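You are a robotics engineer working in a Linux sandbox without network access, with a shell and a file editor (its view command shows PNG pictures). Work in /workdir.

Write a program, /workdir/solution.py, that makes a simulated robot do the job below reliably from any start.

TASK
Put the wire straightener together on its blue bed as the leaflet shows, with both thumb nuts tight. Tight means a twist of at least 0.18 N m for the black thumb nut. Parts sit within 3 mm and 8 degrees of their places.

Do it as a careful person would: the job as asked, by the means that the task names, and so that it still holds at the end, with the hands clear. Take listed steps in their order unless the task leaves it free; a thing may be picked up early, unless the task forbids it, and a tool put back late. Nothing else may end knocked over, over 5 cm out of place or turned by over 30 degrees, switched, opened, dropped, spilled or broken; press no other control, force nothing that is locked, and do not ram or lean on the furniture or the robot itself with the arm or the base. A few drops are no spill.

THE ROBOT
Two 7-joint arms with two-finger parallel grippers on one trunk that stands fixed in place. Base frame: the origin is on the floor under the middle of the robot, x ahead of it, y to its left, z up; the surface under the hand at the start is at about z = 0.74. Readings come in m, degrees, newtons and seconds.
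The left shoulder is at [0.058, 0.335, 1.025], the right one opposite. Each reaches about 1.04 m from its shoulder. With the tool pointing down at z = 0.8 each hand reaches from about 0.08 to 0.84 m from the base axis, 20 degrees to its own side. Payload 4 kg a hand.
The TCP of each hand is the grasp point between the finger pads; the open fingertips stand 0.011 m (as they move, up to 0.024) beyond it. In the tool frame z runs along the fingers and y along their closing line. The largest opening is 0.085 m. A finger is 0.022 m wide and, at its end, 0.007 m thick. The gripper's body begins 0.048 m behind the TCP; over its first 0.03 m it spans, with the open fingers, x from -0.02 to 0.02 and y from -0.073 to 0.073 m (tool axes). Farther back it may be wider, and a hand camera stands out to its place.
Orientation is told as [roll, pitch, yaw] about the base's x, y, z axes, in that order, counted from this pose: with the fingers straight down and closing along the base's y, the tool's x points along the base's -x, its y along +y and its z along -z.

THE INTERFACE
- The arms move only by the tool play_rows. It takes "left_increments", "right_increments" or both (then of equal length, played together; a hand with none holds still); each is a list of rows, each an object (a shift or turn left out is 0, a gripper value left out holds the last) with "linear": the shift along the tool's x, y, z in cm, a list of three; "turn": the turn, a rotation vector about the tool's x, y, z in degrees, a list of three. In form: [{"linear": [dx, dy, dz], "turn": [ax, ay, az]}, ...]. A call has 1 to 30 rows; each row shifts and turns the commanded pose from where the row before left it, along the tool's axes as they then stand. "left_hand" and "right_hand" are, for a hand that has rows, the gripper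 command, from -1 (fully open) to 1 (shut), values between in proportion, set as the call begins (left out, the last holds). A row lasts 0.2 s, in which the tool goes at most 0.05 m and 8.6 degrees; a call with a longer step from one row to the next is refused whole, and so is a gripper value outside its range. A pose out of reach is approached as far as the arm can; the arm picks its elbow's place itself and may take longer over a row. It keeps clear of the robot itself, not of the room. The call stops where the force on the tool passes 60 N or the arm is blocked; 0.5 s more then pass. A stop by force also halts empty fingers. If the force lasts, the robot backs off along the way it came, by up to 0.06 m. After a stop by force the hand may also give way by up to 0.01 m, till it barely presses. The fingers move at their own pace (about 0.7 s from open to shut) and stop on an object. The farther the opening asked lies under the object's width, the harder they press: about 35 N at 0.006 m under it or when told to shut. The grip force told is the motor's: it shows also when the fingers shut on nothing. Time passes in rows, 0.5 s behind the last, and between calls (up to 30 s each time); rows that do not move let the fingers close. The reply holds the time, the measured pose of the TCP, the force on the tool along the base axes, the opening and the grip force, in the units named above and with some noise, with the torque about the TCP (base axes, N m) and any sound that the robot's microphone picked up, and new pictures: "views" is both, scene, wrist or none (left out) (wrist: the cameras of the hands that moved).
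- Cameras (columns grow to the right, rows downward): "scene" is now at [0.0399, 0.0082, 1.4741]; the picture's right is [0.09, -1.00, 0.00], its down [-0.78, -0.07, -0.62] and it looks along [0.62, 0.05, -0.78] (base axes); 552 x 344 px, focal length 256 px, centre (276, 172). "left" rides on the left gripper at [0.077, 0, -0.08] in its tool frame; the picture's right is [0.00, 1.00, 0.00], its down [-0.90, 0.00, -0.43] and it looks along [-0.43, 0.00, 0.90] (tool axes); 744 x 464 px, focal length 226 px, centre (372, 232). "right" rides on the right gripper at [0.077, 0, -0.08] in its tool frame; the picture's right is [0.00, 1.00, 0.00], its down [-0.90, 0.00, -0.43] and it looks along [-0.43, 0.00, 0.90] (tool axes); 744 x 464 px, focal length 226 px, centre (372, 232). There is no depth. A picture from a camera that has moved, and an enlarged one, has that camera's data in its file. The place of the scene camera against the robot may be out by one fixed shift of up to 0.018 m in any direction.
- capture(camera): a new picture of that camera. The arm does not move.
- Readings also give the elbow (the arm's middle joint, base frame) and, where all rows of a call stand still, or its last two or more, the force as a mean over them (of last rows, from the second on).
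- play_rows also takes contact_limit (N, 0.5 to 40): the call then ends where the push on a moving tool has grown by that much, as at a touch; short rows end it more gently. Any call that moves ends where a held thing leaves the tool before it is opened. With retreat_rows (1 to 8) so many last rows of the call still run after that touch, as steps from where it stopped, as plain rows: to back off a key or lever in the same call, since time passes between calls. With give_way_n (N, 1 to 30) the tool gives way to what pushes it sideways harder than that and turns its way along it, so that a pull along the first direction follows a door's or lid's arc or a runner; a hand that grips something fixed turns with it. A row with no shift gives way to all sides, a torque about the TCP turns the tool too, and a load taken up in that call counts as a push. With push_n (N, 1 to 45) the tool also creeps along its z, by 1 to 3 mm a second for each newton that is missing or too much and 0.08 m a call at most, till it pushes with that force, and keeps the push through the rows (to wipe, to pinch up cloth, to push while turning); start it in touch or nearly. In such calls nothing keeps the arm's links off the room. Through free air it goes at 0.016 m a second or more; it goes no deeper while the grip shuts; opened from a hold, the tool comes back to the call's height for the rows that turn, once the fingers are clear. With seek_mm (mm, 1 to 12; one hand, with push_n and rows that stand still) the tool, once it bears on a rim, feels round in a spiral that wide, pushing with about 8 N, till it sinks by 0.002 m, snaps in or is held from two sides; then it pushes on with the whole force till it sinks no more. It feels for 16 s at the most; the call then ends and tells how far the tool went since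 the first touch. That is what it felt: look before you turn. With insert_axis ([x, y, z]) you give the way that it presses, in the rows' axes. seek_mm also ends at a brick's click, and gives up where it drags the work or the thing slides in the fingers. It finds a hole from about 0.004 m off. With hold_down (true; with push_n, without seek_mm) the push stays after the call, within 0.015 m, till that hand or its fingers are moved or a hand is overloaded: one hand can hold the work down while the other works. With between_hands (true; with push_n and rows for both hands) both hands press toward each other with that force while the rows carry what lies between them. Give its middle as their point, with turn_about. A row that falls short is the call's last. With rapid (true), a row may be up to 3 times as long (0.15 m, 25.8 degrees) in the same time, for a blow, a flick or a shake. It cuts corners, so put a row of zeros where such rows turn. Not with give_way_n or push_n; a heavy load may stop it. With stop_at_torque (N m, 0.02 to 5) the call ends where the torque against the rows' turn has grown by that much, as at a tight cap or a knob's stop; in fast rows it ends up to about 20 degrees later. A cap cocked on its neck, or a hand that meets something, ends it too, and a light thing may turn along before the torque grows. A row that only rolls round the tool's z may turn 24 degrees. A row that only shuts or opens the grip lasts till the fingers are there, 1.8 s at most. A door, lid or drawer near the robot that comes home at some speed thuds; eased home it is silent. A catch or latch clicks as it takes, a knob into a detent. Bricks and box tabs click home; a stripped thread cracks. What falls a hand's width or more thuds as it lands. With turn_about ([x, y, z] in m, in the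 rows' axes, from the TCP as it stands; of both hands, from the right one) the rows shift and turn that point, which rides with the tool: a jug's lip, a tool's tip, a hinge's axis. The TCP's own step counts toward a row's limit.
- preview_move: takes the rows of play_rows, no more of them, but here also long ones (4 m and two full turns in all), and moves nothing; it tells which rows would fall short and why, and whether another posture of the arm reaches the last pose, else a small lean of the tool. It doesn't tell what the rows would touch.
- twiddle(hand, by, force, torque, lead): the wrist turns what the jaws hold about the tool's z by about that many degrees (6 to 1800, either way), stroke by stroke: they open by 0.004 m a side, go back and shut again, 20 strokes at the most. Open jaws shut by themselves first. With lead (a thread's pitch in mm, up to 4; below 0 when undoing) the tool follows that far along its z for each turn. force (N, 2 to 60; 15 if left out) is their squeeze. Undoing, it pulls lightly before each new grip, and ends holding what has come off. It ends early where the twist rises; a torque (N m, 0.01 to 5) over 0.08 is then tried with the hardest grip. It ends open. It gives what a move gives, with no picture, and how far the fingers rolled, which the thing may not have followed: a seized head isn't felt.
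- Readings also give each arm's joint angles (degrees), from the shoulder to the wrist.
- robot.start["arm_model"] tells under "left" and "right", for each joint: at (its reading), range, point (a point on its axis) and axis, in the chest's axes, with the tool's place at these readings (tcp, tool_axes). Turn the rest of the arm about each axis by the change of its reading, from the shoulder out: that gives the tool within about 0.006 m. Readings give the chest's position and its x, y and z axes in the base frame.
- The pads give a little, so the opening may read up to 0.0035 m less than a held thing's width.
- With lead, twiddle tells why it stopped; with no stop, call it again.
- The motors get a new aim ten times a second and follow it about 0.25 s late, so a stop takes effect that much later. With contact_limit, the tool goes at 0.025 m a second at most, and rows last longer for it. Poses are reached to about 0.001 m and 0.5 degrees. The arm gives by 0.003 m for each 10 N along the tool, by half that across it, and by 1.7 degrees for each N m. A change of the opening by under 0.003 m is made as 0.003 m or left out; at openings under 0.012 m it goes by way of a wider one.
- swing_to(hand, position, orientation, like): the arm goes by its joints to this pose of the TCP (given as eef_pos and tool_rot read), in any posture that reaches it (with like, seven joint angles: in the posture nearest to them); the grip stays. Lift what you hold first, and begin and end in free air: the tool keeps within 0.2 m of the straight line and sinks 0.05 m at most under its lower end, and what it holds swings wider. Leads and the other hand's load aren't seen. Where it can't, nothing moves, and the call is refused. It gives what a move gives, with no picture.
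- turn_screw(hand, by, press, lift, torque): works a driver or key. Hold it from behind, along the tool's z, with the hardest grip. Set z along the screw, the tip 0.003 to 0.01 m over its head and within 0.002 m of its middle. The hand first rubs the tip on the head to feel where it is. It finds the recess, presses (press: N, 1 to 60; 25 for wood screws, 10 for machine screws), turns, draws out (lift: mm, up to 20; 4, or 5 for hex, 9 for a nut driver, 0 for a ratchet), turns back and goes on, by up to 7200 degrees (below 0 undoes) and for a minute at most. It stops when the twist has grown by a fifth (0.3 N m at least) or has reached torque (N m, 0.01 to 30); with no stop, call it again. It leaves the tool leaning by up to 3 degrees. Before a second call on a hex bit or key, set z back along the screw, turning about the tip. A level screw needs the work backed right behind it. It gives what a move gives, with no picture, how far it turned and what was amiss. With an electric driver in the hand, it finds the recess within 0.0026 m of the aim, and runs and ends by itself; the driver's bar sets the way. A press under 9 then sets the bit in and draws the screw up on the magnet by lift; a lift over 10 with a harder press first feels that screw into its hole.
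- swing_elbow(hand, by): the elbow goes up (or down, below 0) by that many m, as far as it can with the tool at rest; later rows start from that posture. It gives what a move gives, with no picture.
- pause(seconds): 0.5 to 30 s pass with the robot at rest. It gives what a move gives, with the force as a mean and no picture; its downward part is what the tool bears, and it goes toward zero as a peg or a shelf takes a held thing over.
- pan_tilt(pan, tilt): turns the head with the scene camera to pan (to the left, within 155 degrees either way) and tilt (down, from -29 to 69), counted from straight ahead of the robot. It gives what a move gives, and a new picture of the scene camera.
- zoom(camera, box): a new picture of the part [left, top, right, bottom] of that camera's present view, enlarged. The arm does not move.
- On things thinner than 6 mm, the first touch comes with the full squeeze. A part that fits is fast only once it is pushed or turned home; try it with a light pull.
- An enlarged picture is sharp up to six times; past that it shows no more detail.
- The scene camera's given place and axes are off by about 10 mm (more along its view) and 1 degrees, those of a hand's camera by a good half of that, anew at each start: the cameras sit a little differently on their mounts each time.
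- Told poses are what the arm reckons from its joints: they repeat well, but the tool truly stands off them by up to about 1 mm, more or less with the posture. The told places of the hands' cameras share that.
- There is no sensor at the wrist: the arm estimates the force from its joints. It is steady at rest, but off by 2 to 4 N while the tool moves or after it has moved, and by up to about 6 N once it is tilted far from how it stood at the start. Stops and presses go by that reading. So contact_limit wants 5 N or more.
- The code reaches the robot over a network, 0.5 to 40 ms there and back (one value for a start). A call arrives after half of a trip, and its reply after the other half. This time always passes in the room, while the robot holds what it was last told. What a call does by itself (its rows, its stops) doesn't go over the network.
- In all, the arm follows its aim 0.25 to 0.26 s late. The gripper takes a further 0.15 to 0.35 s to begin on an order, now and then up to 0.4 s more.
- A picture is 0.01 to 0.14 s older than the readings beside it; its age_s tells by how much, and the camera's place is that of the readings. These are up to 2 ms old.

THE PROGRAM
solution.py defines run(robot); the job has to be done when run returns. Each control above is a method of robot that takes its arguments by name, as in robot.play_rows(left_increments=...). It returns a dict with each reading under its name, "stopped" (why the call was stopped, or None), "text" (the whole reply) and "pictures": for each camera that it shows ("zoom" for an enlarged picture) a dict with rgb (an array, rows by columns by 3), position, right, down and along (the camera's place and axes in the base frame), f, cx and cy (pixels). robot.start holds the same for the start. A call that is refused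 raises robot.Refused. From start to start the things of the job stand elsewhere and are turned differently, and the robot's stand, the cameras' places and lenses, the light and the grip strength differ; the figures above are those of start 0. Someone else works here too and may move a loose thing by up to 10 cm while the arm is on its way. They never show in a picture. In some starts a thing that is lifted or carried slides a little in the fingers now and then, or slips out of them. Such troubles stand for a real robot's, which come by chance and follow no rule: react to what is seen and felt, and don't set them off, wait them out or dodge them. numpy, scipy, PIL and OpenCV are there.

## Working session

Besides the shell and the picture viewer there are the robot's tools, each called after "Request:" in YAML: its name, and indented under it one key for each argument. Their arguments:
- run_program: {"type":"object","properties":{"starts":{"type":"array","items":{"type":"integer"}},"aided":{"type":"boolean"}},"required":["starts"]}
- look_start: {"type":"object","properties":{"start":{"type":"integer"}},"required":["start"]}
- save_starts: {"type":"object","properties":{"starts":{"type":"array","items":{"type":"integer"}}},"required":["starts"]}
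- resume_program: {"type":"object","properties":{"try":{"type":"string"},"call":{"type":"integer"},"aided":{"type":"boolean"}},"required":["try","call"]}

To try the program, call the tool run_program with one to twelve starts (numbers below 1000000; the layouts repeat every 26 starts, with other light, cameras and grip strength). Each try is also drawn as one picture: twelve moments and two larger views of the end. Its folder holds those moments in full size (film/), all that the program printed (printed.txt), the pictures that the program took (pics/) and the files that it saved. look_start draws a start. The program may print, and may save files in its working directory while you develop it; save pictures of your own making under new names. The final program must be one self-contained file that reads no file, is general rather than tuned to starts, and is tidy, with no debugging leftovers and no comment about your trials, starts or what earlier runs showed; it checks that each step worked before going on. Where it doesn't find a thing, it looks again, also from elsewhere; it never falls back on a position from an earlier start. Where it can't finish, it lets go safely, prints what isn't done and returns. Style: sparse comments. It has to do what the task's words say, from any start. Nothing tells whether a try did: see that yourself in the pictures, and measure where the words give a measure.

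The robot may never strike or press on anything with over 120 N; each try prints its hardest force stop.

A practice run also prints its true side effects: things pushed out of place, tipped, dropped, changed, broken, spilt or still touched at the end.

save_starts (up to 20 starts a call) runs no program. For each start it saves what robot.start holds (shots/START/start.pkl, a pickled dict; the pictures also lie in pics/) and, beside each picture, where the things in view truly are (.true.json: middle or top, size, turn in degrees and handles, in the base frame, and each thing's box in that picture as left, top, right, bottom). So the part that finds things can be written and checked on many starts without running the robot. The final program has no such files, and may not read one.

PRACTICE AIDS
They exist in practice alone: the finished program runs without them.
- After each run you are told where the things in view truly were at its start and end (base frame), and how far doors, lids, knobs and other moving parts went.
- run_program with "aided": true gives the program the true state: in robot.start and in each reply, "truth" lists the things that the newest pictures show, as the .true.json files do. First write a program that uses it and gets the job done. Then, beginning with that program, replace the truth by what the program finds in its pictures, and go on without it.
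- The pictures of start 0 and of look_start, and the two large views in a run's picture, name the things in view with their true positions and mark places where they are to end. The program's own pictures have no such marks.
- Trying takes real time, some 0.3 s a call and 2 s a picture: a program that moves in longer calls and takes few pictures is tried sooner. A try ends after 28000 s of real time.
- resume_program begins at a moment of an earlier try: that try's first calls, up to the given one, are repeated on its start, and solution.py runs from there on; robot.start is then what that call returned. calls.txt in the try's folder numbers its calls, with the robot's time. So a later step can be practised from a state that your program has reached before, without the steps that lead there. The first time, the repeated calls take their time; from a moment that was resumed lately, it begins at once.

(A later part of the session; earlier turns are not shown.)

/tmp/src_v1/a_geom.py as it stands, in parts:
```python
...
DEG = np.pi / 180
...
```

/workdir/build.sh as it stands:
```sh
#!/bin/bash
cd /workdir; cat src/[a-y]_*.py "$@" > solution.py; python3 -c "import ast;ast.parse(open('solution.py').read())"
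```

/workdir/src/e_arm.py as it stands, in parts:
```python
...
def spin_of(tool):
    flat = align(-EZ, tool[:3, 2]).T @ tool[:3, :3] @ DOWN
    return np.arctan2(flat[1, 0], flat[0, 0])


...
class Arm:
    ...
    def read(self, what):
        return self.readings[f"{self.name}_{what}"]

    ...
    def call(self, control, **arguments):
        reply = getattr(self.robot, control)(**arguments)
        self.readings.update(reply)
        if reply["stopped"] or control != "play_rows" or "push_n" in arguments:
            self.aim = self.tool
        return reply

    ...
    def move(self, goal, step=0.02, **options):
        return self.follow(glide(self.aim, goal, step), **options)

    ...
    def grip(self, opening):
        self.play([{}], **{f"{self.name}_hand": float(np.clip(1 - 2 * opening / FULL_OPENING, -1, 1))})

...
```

Request:
resume_program:
  try: "017_start12"
  call: 364
  aided: true

```text
start 12: the program ran to its end; ended at 1123 s after 36 calls; force stops 0; side effects: ws nut0 is still touched; picture: runs/018_start12/film.png
truly, at the start (base frame, m): slide block middle [0.6, 0.403, 0.771], turned 120.0 degrees; white wire guide middle [0.547, -0.029, 0.773], turned -118.0 degrees; slide block middle [0.568, 0.243, 0.771], turned -136.0 degrees; white wire guide middle [0.499, -0.024, 0.773], turned 151.0 degrees; brass spacer middle [0.684, 0.164, 0.763], turned -145.0 degrees; brass spacer middle [0.667, 0.428, 0.763], turned -85.0 degrees; brass spacer middle [0.724, 0.353, 0.763], turned -9.0 degrees; grooved roller middle [0.756, 0.171, 0.765], turned -95.0 degrees; grooved roller middle [0.612, 0.173, 0.765], turned -5.0 degrees; grooved roller middle [0.788, 0.375, 0.765], turned 136.0 degrees; grooved roller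 middle [0.775, 0.235, 0.765], turned -90.0 degrees; grooved roller middle [0.641, 0.273, 0.765], turned 37.0 degrees; red setting bar middle [0.65, -0.18, 0.771], turned -90.0 degrees; yellow keeper plate middle [0.75, -0.28, 0.773], turned -90.0 degrees; black thumb nut middle [0.634, -0.418, 0.766], turned 16.0 degrees; black thumb nut middle [0.683, -0.3, 0.766], turned 147.0 degrees
truly, at the end (base frame, m): slide block middle [0.631, 0.035, 0.788], turned -90.0 degrees; white wire guide middle [0.655, -0.1, 0.79], turned -90.0 degrees; slide block middle [0.632, -0.015, 0.788], turned -90.0 degrees; white wire guide middle [0.655, 0.12, 0.79], turned -90.0 degrees; brass spacer middle [0.672, -0.04, 0.78], turned 157.0 degrees; brass spacer middle [0.672, 0.06, 0.78], turned 69.0 degrees; brass spacer middle [0.672, 0.01, 0.78], turned -39.0 degrees; grooved roller middle [0.672, -0.04, 0.792], turned -2.0 degrees; grooved roller middle [0.639, -0.016, 0.792], turned 94.0 degrees; grooved roller middle [0.672, 0.06, 0.792], turned 62.0 degrees; grooved roller middle [0.672, 0.01, 0.792], turned -120.0 degrees; grooved roller middle [0.636, 0.034, 0.792], turned 136.0 degrees; red setting bar middle [0.609, 0.01, 0.788], turned -90.0 degrees; yellow keeper plate middle [0.656, 0.009, 0.804], turned -90.0 degrees; black thumb nut middle [0.638, -0.071, 0.815], turned 8.0 degrees; black thumb nut middle [0.683, -0.3, 0.766], turned 147.0 degrees
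[([0.638, -0.071, 0.815], 7.0)]
open 11.9 -140.1 [0.04, 0.01, -0.1] [0.3, 0.2, -1.4] 39.6 0.2 None None
shut 11.9 -140.1 [-0.12, -0.17, -0.05] [0.6, 0.0, -1.9] 25.9 26.7 None None
+0 11.3 -140.8 [0.06, 0.0, 0.07] [0.2, -0.3, -1.8] 25.9 26.9 None None
+1 10.5 -141.7 [-0.02, 0.01, -0.01] [0.2, -0.4, -2.4] 25.9 26.7 None None
+2 9.7 -142.6 [0.01, 0.11, -0.01] [0.6, -0.3, -2.2] 25.9 26.6 None None
[([0.638, -0.071, 0.815], 6.0)]
+3 8.8 -143.7 [0.06, 0.05, 0.03] [0.2, -0.3, -1.9] 25.9 26.9 None None
+4 8.0 -144.6 [-0.09, -0.02, 0.09] [0.2, 0.5, -1.7] 25.9 27.0 None None
+5 7.2 -145.6 [0.15, -0.06, -0.12] [-0.1, -0.3, -2.0] 25.9 26.6 None None
[([0.638, -0.071, 0.815], 6.0)]
+6 3.2 -150.0 [-0.14, -0.18, -0.06] [-0.8, 0.4, -2.7] 25.9 26.8 None None
+7 -0.3 -154.0 [0.06, -0.4, 0.07] [-1.8, -0.3, -2.4] 25.7 26.9 None None
+8 -3.5 -157.7 [-0.08, -0.36, 0.04] [-2.1, 0.0, -2.2] 25.2 26.9 None None
[([0.638, -0.071, 0.815], 6.0)]
+9 -6.9 -161.5 [0.15, -0.19, 0.06] [-1.4, -0.2, -1.9] 25.2 27.0 None None
+10 -10.4 -165.4 [0.13, 0.03, 0.16] [0.7, -1.2, -1.6] 25.7 26.6 None None
+11 -14.2 -169.6 [0.02, 0.07, 0.04] [2.7, -1.0, -2.0] 25.7 26.5 None None
[([0.638, -0.071, 0.815], 5.0)]
+12 -18.0 -173.8 [0.02, -0.09, 0.11] [1.0, -1.5, -2.5] 25.9 26.8 None None
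+13 -21.8 -178.0 [0.08, 0.33, -0.1] [1.1, -3.5, -1.6] 25.9 27.1 None None
-0 -20.4 -176.3 [-0.06, 0.28, -0.14] [1.5, 0.0, -3.1] 25.9 26.8 None None
-1 -18.2 -174.0 [0.06, 0.31, -0.16] [2.0, 0.2, -2.3] 25.9 27.4 None None
-2 -16.6 -172.0 [0.06, 0.2, -0.16] [2.1, 0.3, -1.9] 25.9 26.6 None None
[([0.638, -0.071, 0.815], 5.0)]
-3 -14.8 -170.0 [-0.09, 0.14, -0.05] [2.3, 0.2, -1.9] 25.9 26.8 None None
-4 -13.0 -168.1 [0.17, 0.21, -0.09] [1.0, -1.1, -1.3] 25.7 26.5 None None
-5 -11.1 -165.9 [-0.14, 0.02, -0.03] [0.9, 0.7, -1.8] 25.7 26.8 None None
[([0.638, -0.071, 0.815], 5.0)]
-6 -9.6 -164.2 [-0.28, 0.06, -0.16] [0.5, 0.8, -1.9] 25.7 26.9 None None
-7 -7.8 -162.1 [-0.22, -0.15, -0.12] [-0.6, 0.6, -1.3] 25.2 27.1 None None
-8 -5.8 -160.0 [-0.17, 0.04, -0.22] [0.4, 1.2, -1.7] 25.2 27.4 None None
[([0.638, -0.071, 0.815], 6.0)]
-9 -4.2 -158.2 [-0.25, -0.02, -0.19] [1.2, 1.7, -2.3] 25.2 26.9 None None
-10 -2.7 -156.5 [-0.14, 0.0, -0.24] [0.6, 1.1, -2.9] 25.2 26.8 None None
-11 -0.8 -154.4 [-0.33, -0.14, -0.14] [0.4, 1.3, -2.5] 25.2 26.5 None None
[([0.638, -0.071, 0.815], 8.0)]
```

```bash
cd /workdir; cat runs/018_start12/printed.txt | cut -c1-170
```

```text
[([0.638, -0.071, 0.815], 7.0)]
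open 11.9 -140.1 [0.04, 0.01, -0.1] [0.3, 0.2, -1.4] 39.6 0.2 None None
shut 11.9 -140.1 [-0.12, -0.17, -0.05] [0.6, 0.0, -1.9] 25.9 26.7 None None
+0 11.3 -140.8 [0.06, 0.0, 0.07] [0.2, -0.3, -1.8] 25.9 26.9 None None
+1 10.5 -141.7 [-0.02, 0.01, -0.01] [0.2, -0.4, -2.4] 25.9 26.7 None None
+2 9.7 -142.6 [0.01, 0.11, -0.01] [0.6, -0.3, -2.2] 25.9 26.6 None None
[([0.638, -0.071, 0.815], 6.0)]
+3 8.8 -143.7 [0.06, 0.05, 0.03] [0.2, -0.3, -1.9] 25.9 26.9 None None
+4 8.0 -144.6 [-0.09, -0.02, 0.09] [0.2, 0.5, -1.7] 25.9 27.0 None None
+5 7.2 -145.6 [0.15, -0.06, -0.12] [-0.1, -0.3, -2.0] 25.9 26.6 None None
[([0.638, -0.071, 0.815], 6.0)]
+6 3.2 -150.0 [-0.14, -0.18, -0.06] [-0.8, 0.4, -2.7] 25.9 26.8 None None
+7 -0.3 -154.0 [0.06, -0.4, 0.07] [-1.8, -0.3, -2.4] 25.7 26.9 None None
+8 -3.5 -157.7 [-0.08, -0.36, 0.04] [-2.1, 0.0, -2.2] 25.2 26.9 None None
[([0.638, -0.071, 0.815], 6.0)]
+9 -6.9 -161.5 [0.15, -0.19, 0.06] [-1.4, -0.2, -1.9] 25.2 27.0 None None
+10 -10.4 -165.4 [0.13, 0.03, 0.16] [0.7, -1.2, -1.6] 25.7 26.6 None None
+11 -14.2 -169.6 [0.02, 0.07, 0.04] [2.7, -1.0, -2.0] 25.7 26.5 None None
[([0.638, -0.071, 0.815], 5.0)]
+12 -18.0 -173.8 [0.02, -0.09, 0.11] [1.0, -1.5, -2.5] 25.9 26.8 None None
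+13 -21.8 -178.0 [0.08, 0.33, -0.1] [1.1, -3.5, -1.6] 25.9 27.1 None None
-0 -20.4 -176.3 [-0.06, 0.28, -0.14] [1.5, 0.0, -3.1] 25.9 26.8 None None
-1 -18.2 -174.0 [0.06, 0.31, -0.16] [2.0, 0.2, -2.3] 25.9 27.4 None None
-2 -16.6 -172.0 [0.06, 0.2, -0.16] [2.1, 0.3, -1.9] 25.9 26.6 None None
[([0.638, -0.071, 0.815], 5.0)]
-3 -14.8 -170.0 [-0.09, 0.14, -0.05] [2.3, 0.2, -1.9] 25.9 26.8 None None
-4 -13.0 -168.1 [0.17, 0.21, -0.09] [1.0, -1.1, -1.3] 25.7 26.5 None None
-5 -11.1 -165.9 [-0.14, 0.02, -0.03] [0.9, 0.7, -1.8] 25.7 26.8 None None
[([0.638, -0.071, 0.815], 5.0)]
-6 -9.6 -164.2 [-0.28, 0.06, -0.16] [0.5, 0.8, -1.9] 25.7 26.9 None None
-7 -7.8 -162.1 [-0.22, -0.15, -0.12] [-0.6, 0.6, -1.3] 25.2 27.1 None None
-8 -5.8 -160.0 [-0.17, 0.04, -0.22] [0.4, 1.2, -1.7] 25.2 27.4 None None
[([0.638, -0.071, 0.815], 6.0)]
-9 -4.2 -158.2 [-0.25, -0.02, -0.19] [1.2, 1.7, -2.3] 25.2 26.9 None None
-10 -2.7 -156.5 [-0.14, 0.0, -0.24] [0.6, 1.1, -2.9] 25.2 26.8 None None
-11 -0.8 -154.4 [-0.33, -0.14, -0.14] [0.4, 1.3, -2.5] 25.2 26.5 None None
[([0.638, -0.071, 0.815], 8.0)]
```

```bash
cd /workdir; cat > dev/t_torque.py <<'EOF'


def run(robot):
    R = dict(robot.start)
    arm = Arm.__new__(Arm); arm.robot, arm.name, arm.readings = robot, "right", R; arm.aim = arm.tool
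    def nut():
        r = robot.capture(camera="right")
        return [(t["centre"][2], t["yaw"]) for t in r["truth"] if "nut" in t["name"] and t["centre"][2] > 0.8]
    def rep(tag, r):
        print(tag, round(spin_of(arm.tool) / DEG, 1), arm.read("wrist_torque"), arm.opening, (r["stopped"] or "")[:70], r.get("heard"), nut())
    rep("open", R)
    for sign, limit in ((1, 0.03), (-1, 0.05), (1, 0.08), (-1, 0.12)):
        rep(f"free {sign} {limit}", arm.call("play_rows", right_increments=[{"turn": [0, 0, sign * 2]}] * 20, stop_at_torque=limit))
    for sign, limit in [(1, t) for t in (0.12, 0.18, 0.22, 0.26, 0.3, 0.4)] + [(-1, t) for t in (0.1, 0.15, 0.2, 0.25, 0.3)]:
        arm.grip(40); arm.grip(0)
        rep(f"nut {sign} {limit}", arm.call("play_rows", right_increments=[{"turn": [0, 0, sign * 1.5]}] * 26, stop_at_torque=limit))
EOF
./build.sh dev/t_torque.py
```

```text
(no output)
```

Request:
resume_program:
  try: "017_start12"
  call: 364
  aided: true

```text
start 12: the program ran to its end; ended at 1154 s after 53 calls; force stops 0; side effects: ws nut0 is still touched; picture: runs/019_start12/film.png
truly, at the start (base frame, m): slide block middle [0.6, 0.403, 0.771], turned 120.0 degrees; white wire guide middle [0.547, -0.029, 0.773], turned -118.0 degrees; slide block middle [0.568, 0.243, 0.771], turned -136.0 degrees; white wire guide middle [0.499, -0.024, 0.773], turned 151.0 degrees; brass spacer middle [0.684, 0.164, 0.763], turned -145.0 degrees; brass spacer middle [0.667, 0.428, 0.763], turned -85.0 degrees; brass spacer middle [0.724, 0.353, 0.763], turned -9.0 degrees; grooved roller middle [0.756, 0.171, 0.765], turned -95.0 degrees; grooved roller middle [0.612, 0.173, 0.765], turned -5.0 degrees; grooved roller middle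 [0.788, 0.375, 0.765], turned 136.0 degrees; grooved roller middle [0.775, 0.235, 0.765], turned -90.0 degrees; grooved roller middle [0.641, 0.273, 0.765], turned 37.0 degrees; red setting bar middle [0.65, -0.18, 0.771], turned -90.0 degrees; yellow keeper plate middle [0.75, -0.28, 0.773], turned -90.0 degrees; black thumb nut middle [0.634, -0.418, 0.766], turned 16.0 degrees; black thumb nut middle [0.683, -0.3, 0.766], turned 147.0 degrees
truly, at the end (base frame, m): slide block middle [0.631, 0.034, 0.788], turned -90.0 degrees; white wire guide middle [0.655, -0.1, 0.79], turned -90.0 degrees; slide block middle [0.632, -0.016, 0.788], turned -90.0 degrees; white wire guide middle [0.655, 0.12, 0.79], turned -90.0 degrees; grooved roller middle [0.639, -0.016, 0.792], turned 94.0 degrees; grooved roller middle [0.636, 0.034, 0.792], turned 136.0 degrees; red setting bar middle [0.609, 0.01, 0.788], turned -90.0 degrees; yellow keeper plate middle [0.656, 0.009, 0.804], turned -90.0 degrees; black thumb nut middle [0.638, -0.071, 0.816], turned 111.0 degrees; black thumb nut middle [0.683, -0.3, 0.766], turned 147.0 degrees; blue straightener bed middle [0.655, 0.01, 0.788], turned -90.0 degrees; roller work board middle [0.655, 0.01, 0.755], turned -90.0 degrees; wire straightener leaflet middle [0.93, 0.01, 0.873], turned -90.0 degrees
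open -140.1 [0.04, 0.01, -0.1] 39.6  None [(0.815, 7.0)]
free 1 0.03 -140.8 [0.07, 0.03, -0.17] 39.6 stopped in row 2 (right hand): the torque grew by the amount asked; th None [(0.815, 7.0)]
free -1 0.05 -134.5 [0.0, 0.02, -0.12] 39.6 stopped in row 5 (right hand): the torque grew by the amount asked; th None [(0.815, 7.0)]
free 1 0.08 -138.4 [0.21, -0.11, -0.16] 39.6 stopped in row 4 (right hand): the torque grew by the amount asked; th None [(0.815, 7.0)]
free -1 0.12 -98.3 [0.01, -0.01, -0.11] 39.6  None [(0.815, 7.0)]
nut 1 0.12 -99.0 [-0.04, -0.02, -0.13] 25.2 stopped in row 2 (right hand): the torque grew by the amount asked; th None [(0.815, 7.0)]
nut 1 0.18 -99.2 [-0.04, -0.1, -0.12] 25.2 stopped in row 2 (right hand): the torque grew by the amount asked; th None [(0.815, 7.0)]
nut 1 0.22 -99.8 [0.0, -0.1, -0.13] 25.2 stopped in row 2 (right hand): the torque grew by the amount asked; th None [(0.815, 7.0)]
nut 1 0.26 -100.5 [0.16, -0.04, -0.2] 25.2 stopped in row 3 (right hand): the torque grew by the amount asked; th None [(0.815, 7.0)]
nut 1 0.3 -101.4 [0.18, 0.02, -0.13] 25.2 stopped in row 3 (right hand): the torque grew by the amount asked; th None [(0.815, 7.0)]
nut 1 0.4 -140.0 [-0.02, 0.08, 0.2] 25.9  None [(0.815, 4.0)]
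nut -1 0.1 -138.9 [-0.09, -0.09, 0.23] 25.7 stopped in row 3 (right hand): the torque grew by the amount asked; th None [(0.815, 4.0)]
nut -1 0.15 -137.7 [0.0, -0.03, -0.08] 25.7 stopped in row 3 (right hand): the torque grew by the amount asked; th None [(0.815, 4.0)]
nut -1 0.2 -99.3 [-0.1, 0.04, -0.08] 25.7  None [(0.815, 32.0)]
nut -1 0.25 -60.2 [0.04, 0.19, -0.01] 25.7  None [(0.816, 71.0)]
nut -1 0.3 -21.1 [-0.3, -0.01, -0.1] 25.2  None [(0.816, 111.0)]
```

```bash
cd /workdir; cat > dev/t_torque.py <<'EOF'


def run(robot):
    R = dict(robot.start)
    arm = Arm.__new__(Arm); arm.robot, arm.name, arm.readings = robot, "right", R; arm.aim = arm.tool
    def nut():
        r = robot.capture(camera="right")
        return [(t["centre"][2], t["yaw"]) for t in r["truth"] if "nut" in t["name"] and t["centre"][2] > 0.8]
    def rep(tag, r):
        print(tag, round(spin_of(arm.tool) / DEG, 1), arm.read("wrist_torque")[2], arm.opening, arm.read("grasp_force"), (r["stopped"] or "")[:17], r.get("heard"), nut())
    def turn(step, n, **o):
        return arm.call("play_rows", right_increments=[{"turn": [0, 0, step]}] * n, **o)
    rep("open", R)
    home = arm.tool
    for limit in (0.14, 0.18, 0.22, 0.26, 0.3, 0.35):
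        arm.grip(0); rep("undo", turn(-3, 20)); arm.grip(40); arm.grip(0)
        turn(1, 4)
        rep(f"  tight {limit}", turn(2, 30, stop_at_torque=limit))
        arm.grip(40); arm.aim = arm.tool; arm.move(home)
    for k in range(3):
        arm.grip(0); rep("slip", turn(3, 30)); arm.grip(40); arm.aim = arm.tool; arm.move(home)
    r = arm.call("twiddle", hand="right", by=500, torque=1.0, force=60); rep("twiddle", r); print(r["stopped"], r["fingers rolled"], r["strokes"])
EOF
./build.sh dev/t_torque.py; awk '$2>=1205 && $2<=1230' runs/017_start0/calls.txt | tr '\n' ';'
```

```text
385 1207.2 s twiddle;386 1207.9 s play_rows;387 1208.9 s play_rows;388 1212.1 s play_rows;389 1212.9 s play_rows;390 1212.9 s zoom;391 1215.5 s play_rows;392 1227.7 s twiddle;393 1228.5 s play_rows;394 1229.5 s play_rows;
```

Request:
resume_program:
  try: "017_start12"
  call: 364
  aided: true

```text
start 12: the program ran to its end; ended at 1265 s after 78 calls; force stops 0; side effects: none; picture: runs/020_start12/film.png
truly, at the start (base frame, m): slide block middle [0.6, 0.403, 0.771], turned 120.0 degrees; white wire guide middle [0.547, -0.029, 0.773], turned -118.0 degrees; slide block middle [0.568, 0.243, 0.771], turned -136.0 degrees; white wire guide middle [0.499, -0.024, 0.773], turned 151.0 degrees; brass spacer middle [0.684, 0.164, 0.763], turned -145.0 degrees; brass spacer middle [0.667, 0.428, 0.763], turned -85.0 degrees; brass spacer middle [0.724, 0.353, 0.763], turned -9.0 degrees; grooved roller middle [0.756, 0.171, 0.765], turned -95.0 degrees; grooved roller middle [0.612, 0.173, 0.765], turned -5.0 degrees; grooved roller middle [0.788, 0.375, 0.765], turned 136.0 degrees; grooved roller middle [0.775, 0.235, 0.765], turned -90.0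 degrees; grooved roller middle [0.641, 0.273, 0.765], turned 37.0 degrees; red setting bar middle [0.65, -0.18, 0.771], turned -90.0 degrees; yellow keeper plate middle [0.75, -0.28, 0.773], turned -90.0 degrees; black thumb nut middle [0.634, -0.418, 0.766], turned 16.0 degrees; black thumb nut middle [0.683, -0.3, 0.766], turned 147.0 degrees
truly, at the end (base frame, m): slide block middle [0.631, 0.035, 0.788], turned -90.0 degrees; white wire guide middle [0.655, -0.1, 0.79], turned -90.0 degrees; slide block middle [0.632, -0.015, 0.788], turned -90.0 degrees; white wire guide middle [0.655, 0.12, 0.79], turned -90.0 degrees; grooved roller middle [0.639, -0.016, 0.792], turned 94.0 degrees; grooved roller middle [0.636, 0.034, 0.792], turned 136.0 degrees; red setting bar middle [0.609, 0.01, 0.788], turned -90.0 degrees; yellow keeper plate middle [0.656, 0.009, 0.804], turned -90.0 degrees; black thumb nut middle [0.638, -0.071, 0.815], turned 1.0 degrees; black thumb nut middle [0.683, -0.3, 0.766], turned 147.0 degrees; blue straightener bed middle [0.655, 0.01, 0.788], turned -90.0 degrees; roller work board middle [0.655, 0.01, 0.755], turned -90.0 degrees; wire straightener leaflet middle [0.93, 0.01, 0.873], turned -90.0 degrees
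open -140.1 -0.1 39.6 0.2  None [(0.815, 7.0)]
undo -80.2 0.01 25.2 26.4  None [(0.815, 52.0)]
  tight 0.14 -105.6 -0.12 25.2 27.0 stopped in row 12 None [(0.815, 27.0)]
undo -80.1 -0.07 25.2 26.6  None [(0.816, 87.0)]
  tight 0.18 -118.8 -0.04 25.2 26.9 stopped in row 19 None [(0.815, 48.0)]
undo -80.3 -0.07 25.7 27.1  None [(0.816, 109.0)]
  tight 0.22 -144.3 -0.17 25.2 26.6  None [(0.815, 47.0)]
undo -80.3 -0.11 25.7 26.8  None [(0.816, 107.0)]
  tight 0.26 -143.9 -0.03 25.7 27.3  None [(0.815, 44.0)]
undo -80.4 -0.1 25.9 27.0  None [(0.816, 104.0)]
  tight 0.3 -144.1 -0.02 25.9 26.7  None [(0.815, 41.0)]
undo -80.4 -0.09 25.9 26.5  None [(0.816, 100.0)]
  tight 0.35 -144.4 0.05 25.9 26.5  None [(0.815, 37.0)]
slip 130.6 0.34 25.9 26.5  None [(0.815, 6.0)]
slip 130.4 0.22 25.9 27.2  None [(0.815, 5.0)]
slip 130.3 0.14 25.7 26.9  None [(0.815, 3.0)]
twiddle 80.0 -0.12 38.9 0.0  None [(0.815, 1.0)]
None 500.0 4
```

```bash
cd /workdir && cat build.sh && wc -l src/* && ls dev runs | head -100 && nproc && free -g
```

```text
#!/bin/bash
cd /workdir; cat src/[a-y]_*.py "$@" > solution.py; python3 -c "import ast;ast.parse(open('solution.py').read())"
  183 src/a_geom.py
  163 src/b_shapes.py
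  244 src/c_vision.py
   64 src/d_terrain.py
  175 src/e_arm.py
  248 src/f_find.py
  149 src/g_plan.py
  197 src/h_scout.py
  345 src/i_job.py
 1768 total
dev:
ba.py
ba5.npy
base0.py
bed.pk
chroma.py
data.py
e1.py
e10.py
e2.py
e3.py
e4.py
e5.py
e6.py
e7.py
e8.py
e9.py
fitlib.py
mL.npy
mbed.py
mgrip.py
mont.py
mparts.py
off.py
ortho.py
t_data.py
t_look.py
t_mech.py
t_seek.py
t_servo.py
t_survey.py
t_torque.py
util.py
xsec.py

runs:
001_start0
003_start0
004_start0
005_start0
006_start0
007_start1
008_start12
009_start38
009_start64
009_start90
010_start1
011_start11
011_start8
012_start0
012_start10
012_start2
012_start3
012_start4
012_start5
012_start6
012_start9
013_start1
013_start7
014_start7
015_start7
016_start7
017_start0
017_start1
017_start12
017_start5
018_start12
019_start12
020_start12
2
               total        used        free      shared  buff/cache   available
Mem:               3           0           3           0           0           3
Swap:              0           0           0
```

```bash
cd /workdir && cat src/a_geom.py src/b_shapes.py
```

```text
"""Assembles the wire straightener on its blue bed, step by step as the leaflet shows.

Poses are 4x4 matrices in metres; the shapes of the parts are written in millimetres.
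"""
import collections
import copy
import functools
import itertools

import cv2
import numpy as np
from scipy.optimize import least_squares
from scipy.spatial.transform import Rotation

MM = 1e-3
DEG = np.pi / 180
EX, EY, EZ = np.eye(3)
HANDS = ("left", "right")
def log(*a): print(*[np.round(np.asarray(x, float), 2).tolist() if isinstance(x, (np.ndarray, np.floating, float)) else x for x in a], file=open('log.txt', 'a'))


# ---------------------------------------------------------------- geometry

def rot(vector):
    return cv2.Rodrigues(np.asarray(vector, float))[0]


def rotvec(matrix):
    return Rotation.from_matrix(matrix[:3, :3]).as_rotvec()


def pose(position=(0, 0, 0), rotation=None):
    out = np.eye(4)
    out[:3, 3] = position
    if rotation is not None:
        out[:3, :3] = rotation
    return out


def inv(a):
    return pose(-a[:3, :3].T @ a[:3, 3], a[:3, :3].T)


def apply(a, points):
    return np.asarray(points, float) @ a[:3, :3].T + a[:3, 3]


def shifted(a, offset):
    return pose(a[:3, 3] + offset, a[:3, :3])


def nudged(a, twist):
    """Shifts a pose by twist[:3] and turns it by twist[3:] about its own origin."""
    return pose(a[:3, 3] + twist[:3], rot(twist[3:6]) @ a[:3, :3])


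def about(a, point, rotation):
    """Turns a pose about a point."""
    return pose(point + rotation @ (a[:3, 3] - point), rotation @ a[:3, :3])


def unit(v):
    return v / (np.linalg.norm(v, axis=-1, keepdims=True) + 1e-12)


def angle(a, b):
    return np.arccos(np.clip((unit(a) * unit(b)).sum(-1), -1, 1))


def turn_between(a, b):
    return np.arccos(np.clip(((a[..., :3, :3] * b[..., :3, :3]).sum((-1, -2)) - 1) / 2, -1, 1))


def align(a, b):
    """The least rotation that takes direction a to direction b."""
    axis = np.cross(a, b)
    if np.linalg.norm(axis) < 1e-6:
        axis = np.cross(a, EX if abs(unit(a)[0]) < 0.9 else EY)
    return rot(unit(axis) * angle(a, b))


def wrap(a):
    return (a + np.pi) % (2 * np.pi) - np.pi


# ---------------------------------------------------------------- shapes

class Shape:
    """A solid of boxes and upright cylinders, with the edges that a camera can see on it."""

    def __init__(self, spacing=1.5):
        self.spacing = spacing
        self.boxes = np.zeros((0, 6))
        self.cylinders = np.zeros((0, 5))
        self.barrels = np.zeros((0, 4))
        self.points = np.zeros((0, 3))
        self.tangents = np.zeros((0, 3))
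        self.pieces = []

    def hull(self):
        return np.vstack(self.pieces)

    def middle(self):
        return (self.hull.min(0) + self.hull.max(0)) / 2

    def radius(self):
        return np.linalg.norm(self.hull - self.middle, axis=1).max()

    def _steps(self, length, least=2):
        n = max(least, int(round(length / self.spacing)))
        return (np.arange(n) + 0.5) / n

    def _edge(self, points, tangents):
        self.points = np.vstack([self.points, points * MM])
        self.tangents = np.vstack([self.tangents, np.broadcast_to(tangents, points.shape)])

    def line(self, a, b):
        a, b = np.array(a, float), np.array(b, float)
        self._edge(a + np.outer(0.04 + 0.92 * self._steps(np.linalg.norm(b - a)), b - a), unit(b - a))

    def ring(self, centre, radius, u=EX, v=EY):
        t = 2 * np.pi * self._steps(2 * np.pi * radius, 16)[:, None]
        self._edge(centre + radius * (np.cos(t) * u + np.sin(t) * v), np.cos(t) * v - np.sin(t) * u)

    def box(self, a, b, edges=True, round_off=0.0):
        low, high = np.minimum(a, b) + round_off, np.maximum(a, b) - round_off
        self.boxes = np.vstack([self.boxes, np.r_[low + high, high - low] * MM / 2])
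        corners = np.array(list(itertools.product(*zip(low, high))), float)
        self.pieces.append(corners * MM)
        for p, q in itertools.combinations(corners, 2):
            if edges and np.count_nonzero(p - q) == 1:
                self.line(p, q)

    def cylinder(self, x, y, radius, bottom, top, sides=True):
        self.cylinders = np.vstack([self.cylinders, np.array([x, y, radius, bottom, top]) * MM])
        t = np.arange(48) * np.pi / 12
        self.pieces.append(np.c_[x + radius * np.cos(t), y + radius * np.sin(t), np.repeat([bottom, top], 24)] * MM)
        if sides:
            z = bottom + (top - bottom) * self._steps(top - bottom)
            self.barrels = np.vstack([self.barrels, np.c_[x + 0 * z, y + 0 * z, z, radius + 0 * z] * MM])

    def hides(self, points, eye, grow):
        """Which lines of sight from the points to the eye pass through the solid, grown by a margin."""
        p, d = points[:, None], (eye - points)[:, None] + 1e-12
        half = self.boxes[:, 3:] + grow
        a, b = (self.boxes[:, :3] - half - p) / d, (self.boxes[:, :3] + half - p) / d
        hidden = (np.maximum(np.minimum(a, b).max(2), 0) < np.minimum(np.maximum(a, b).min(2), 1)).any(1)
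        c = self.cylinders
        if len(c):
            off, flat = p[..., :2] - c[:, :2], d[..., :2]
            square = (flat ** 2).sum(2)
            mid = -(off * flat).sum(2) / square
            span = np.sqrt(np.maximum(mid ** 2 - ((off ** 2).sum(2) - (c[:, 2] + grow) ** 2) / square, 0))
            a, b = (c[:, 3] - grow - p[..., 2]) / d[..., 2], (c[:, 4] + grow - p[..., 2]) / d[..., 2]
            enter = np.maximum(np.maximum(mid - span, np.minimum(a, b)), 0)
            hidden |= (enter < np.minimum(np.minimum(mid + span, np.maximum(a, b)), 1)).any(1)
        return hidden

    def edges(self, eye):
        """Points on all edges and on the outlines of the cylinders as seen from the eye, with their tangents."""
        b = self.barrels
        toward = eye[:2] - b[:, :2]
        lean = np.arccos(np.minimum(b[:, 3] / (np.linalg.norm(toward, axis=1) + 1e-9), 1))
        t = np.arctan2(toward[:, 1], toward[:, 0])
        sides = [b[:, :3] + b[:, 3:] * np.c_[np.cos(a), np.sin(a), 0 * a] for a in (t - lean, t + lean)]
        return np.vstack([self.points] + sides), np.vstack([self.tangents, np.tile(EZ, (2 * len(b), 1))])

    def shows(self, points, tangents, eye):
        return ~self.hides(points, eye, -0.06 * MM) & (np.abs((unit(eye - points) * tangents).sum(1)) < 0.95)

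    def distance(self, points):
        p, c = points[:, None], self.cylinders
        round_gap = np.stack([np.linalg.norm(p[..., :2] - c[:, :2], axis=2) - c[:, 2],
                              np.maximum(c[:, 3] - p[..., 2], p[..., 2] - c[:, 4])], 2)
        best = np.full(len(points), np.inf)
        for gap in (np.abs(p - self.boxes[:, :3]) - self.boxes[:, 3:], round_gap):
            if gap.size:
                signed = np.linalg.norm(np.maximum(gap, 0), axis=2) + np.minimum(gap.max(2), 0)
                best = np.minimum(best, signed.min(1))
        return best


def add_pin(shape, x, y, radius, bottom, top, chamfer):
    shape.cylinder(x, y, radius, bottom, top - chamfer)
    shape.cylinder(x, y, radius - chamfer, top - chamfer, top, sides=False)
    for z, r in ((top, radius - chamfer), (top - chamfer, radius), (bottom, radius)):
        shape.ring((x, y, z), r)


def add_wall(shape, a, b, outward, thickness, height, chamfer):
    a, b, outward = (np.r_[v, 0.0] for v in (a, b, outward))
    shape.box(a, b + outward * thickness + EZ * (height - chamfer), edges=False)
    shape.box(a + outward * chamfer, b + outward * thickness + EZ * height, edges=False)
    for out, z in ((0, 0), (0, height - chamfer), (chamfer, height), (thickness, height), (thickness, 0)):
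        shape.line(a + outward * out + EZ * z, b + outward * out + EZ * z)


def add_bush(shape, radius, bottom, top, bore, ends=(-1, 1), chamfer=0.6):
    """A chamfered disc on the z axis, with the mouth of its bore at the given ends."""
    shape.cylinder(0, 0, radius, bottom + chamfer, top - chamfer)
    shape.cylinder(0, 0, radius - chamfer, bottom, top, sides=False)
    for end, z in ((-1, bottom), (1, top)):
        shape.ring((0, 0, z - end * chamfer), radius)
        if end in ends:
            shape.ring((0, 0, z), radius - chamfer)
            shape.ring((0, 0, z - 0.05 * end * chamfer), bore)


BOARD_SIZE, BED_SIZE = np.array([320, 880, 18]), np.array([112, 250, 17.5])
PINS = [(17, -50), (17, 0), (17, 50)]
POSTS = [(-17, -81), (17, 81)]
POST_TOP, STUD_TOP = 26.5, 42.5


def pins_shape():
    s = Shape(3)
    for x, y in PINS:
        add_pin(s, x, y, 3.97, 0, 26.1, 1.2)
    for x, y in POSTS:
        s.cylinder(x, y, 6.97, 0, POST_TOP)
        s.cylinder(x, y, 3, POST_TOP, STUD_TOP - 1)
        for z, r in ((0, 6.97), (POST_TOP, 6.97), (STUD_TOP, 2)):
            s.ring((x, y, z), r)
    return s


def bed_shape():
    """The bed's frame lies in the middle of its top face; x points from the bar's slot to the fixed pins."""
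    s = pins_shape()
    s.box(BED_SIZE * (-0.5, -0.5, -1), BED_SIZE * (0.5, 0.5, 0), round_off=0.35)
    for side, j in itertools.product((-1, 1), repeat=2):
        add_wall(s, (-41.3, 25 * side + 10.45 * j), (-4.7, 25 * side + 10.45 * j), (0, j), 3.1, 5, 1)
        add_wall(s, (-10.3, 110 * side + 6.35 * j), (10.3, 110 * side + 6.35 * j), (0, j), 3.1, 9, 1.2)
        add_wall(s, (10.3 * j, 110 * side - 6.35), (10.3 * j, 110 * side + 6.35), (j, 0), 3.1, 9, 1.2)
    for side in (-1, 1):
        add_wall(s, (-4.7, 25 * side - 10.45), (-4.7, 25 * side + 10.45), (1, 0), 3.1, 5, 1)
        add_wall(s, (-49.2, 40.45 * side), (-37.6, 40.45 * side), (0, side), 4.05, 6, 1)
    add_wall(s, (-49.2, -40.45), (-49.2, 40.45), (-1, 0), 4.05, 6, 1)
    return s


def part_shapes():
    """Each part's frame lies in the middle of its underside, with z up as it is fitted."""
    s = {name: Shape(1.2) for name in ("block", "spacer", "roller", "guide", "nut")}
    s.update(bar=Shape(2.5), plate=Shape(4))
    s["block"].box((-18, -10, 0), (18, 10, 10), round_off=0.22)
    add_pin(s["block"], 6.2, 0, 3.97, 9.8, 26, 1.2)
    s["bar"].box((-3.5, -40, 0), (3.5, 40, 26), round_off=0.12)
    add_bush(s["spacer"], 7.97, 0, 10, 4.55)
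    add_bush(s["roller"], 15.95, 0, 5, 4.55, ends=(-1,))
    add_bush(s["roller"], 15.95, 9, 14, 4.55, ends=(1,))
    s["roller"].cylinder(0, 0, 13.5, 5, 9, sides=False)
    s["guide"].box((-10, -6, 0), (10, 6, 30), round_off=0.22)
    add_bush(s["nut"], 12.96, 3.6, 16, 3.6, ends=(1,))
    add_bush(s["nut"], 8, 0, 4.2, 3.5, ends=(-1,))
    s["plate"].box((-27.95, -93.9, 0), (27.95, 93.9, 6))
    for side in (-1, 1):
        s["guide"].ring((0, 5.78 * side, 17), 1.9, EX, EZ)
    for (x, y), z in itertools.product(POSTS, (0, 6)):
        s["plate"].ring((x, y, z), 3.65)
    return s


def finger_tip(opening):
    """How far the fingertips stand beyond the TCP (mm) at an opening (mm)."""
    return np.sqrt(57.15 ** 2 - (opening / 2 - 4.9) ** 2) - 32.5


def gripper_shape(opening):
    """The first four boxes are the fingers; the last two hold the camera."""
    s, half, tip = Shape(), opening / 2, finger_tip(opening)
    for x, y0, y1, z0, z1 in ((11, half, half + 7.2, tip - 37.5, tip),
                              (7.5, half + 7, half + 12.3, tip - 38, tip - 4.5),
                              (19.5, half, half + 14, tip - 52, tip - 37),
                              (14, half + 14, half + 31, tip - 56, tip - 42),
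                              (19.5, max(half - 17, 0), min(half + 42, 74), -55, tip - 52)):
        for side in (-1, 1):
            s.box((-x, side * y0, z0), (x, side * y1, z1), edges=False)
    for low, high in (((-20, -74, -100), (20, 74, -48)), ((-60, -21, -124), (-20, 21, -83)),
                      ((-39, -39, -200), (39, 39, -98)), ((36, -14, -126), (96, 14, -84)),
                      ((30, -49, -175), (74, 49, -132))):
        s.box(low, high, edges=False)
    return s


def skin(boxes, spacing):
    points = []
    for box in boxes:
        steps = [np.linspace(-1, 1, int(np.ceil(2 * half / (spacing * MM))) + 1) for half in box[3:]]
        grid = np.stack(np.meshgrid(*steps), -1).reshape(-1, 3)
        points.append(box[:3] + box[3:] * grid[np.abs(grid).max(1) == 1])
    return np.vstack(points)


@functools.cache
def gripper_skin(opening):
    """Points all over the fingers, and over the rest of the gripper."""
    boxes = gripper_shape(opening).boxes
    return skin(boxes[:4], 5), skin(boxes[4:], 16)


def slab(size):
    """A box whose frame lies in the middle of its top face."""
    s = Shape(8)
    s.box(np.multiply(size, (-0.5, -0.5, -1)), np.multiply(size, (0.5, 0.5, 0)))
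    return s


SHAPES = dict(part_shapes(), bed=bed_shape(), pins=pins_shape(), board=slab(BOARD_SIZE), support=slab((80, 13, 12)))
ROUND = ("spacer", "roller", "nut")
FLIPPABLE = ("spacer", "roller", "bar")


@functools.cache
def symmetries(kind):
    """The poses, in a part's own frame, that leave it as it is."""
    turns = range(0, 360, 15 if kind in ROUND else 360 if kind == "block" else 180)
    flips = (0, 180) if kind in FLIPPABLE else (0,)
    return np.array([about(pose(), SHAPES[kind].middle, rot(EZ * turn * DEG) @ rot(EY * flip * DEG))
                     for flip in flips for turn in turns])


class Thing:
    def __init__(self, kind, at, shape=None, tumbled=False):
        self.kind, self.at, self.shape = kind, at, shape or SHAPES[kind]
        self.tumbled, self.certainty = tumbled, 0.0

    @property
    def centre(self):
        return apply(self.at, self.shape.middle)

    @property
    def hull(self):
        return apply(self.at, self.shape.hull)

    def hides(self, points, eye, grow=0.5 * MM):
        rays = unit(points - eye)
        off = self.centre - eye
        near = off @ off - (rays @ off) ** 2 < (self.shape.radius + 2 * grow) ** 2
        if near.any():
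            back = inv(self.at)
            near[near] = self.shape.hides(apply(back, points[near]), apply(back, eye), grow)
        return near
```

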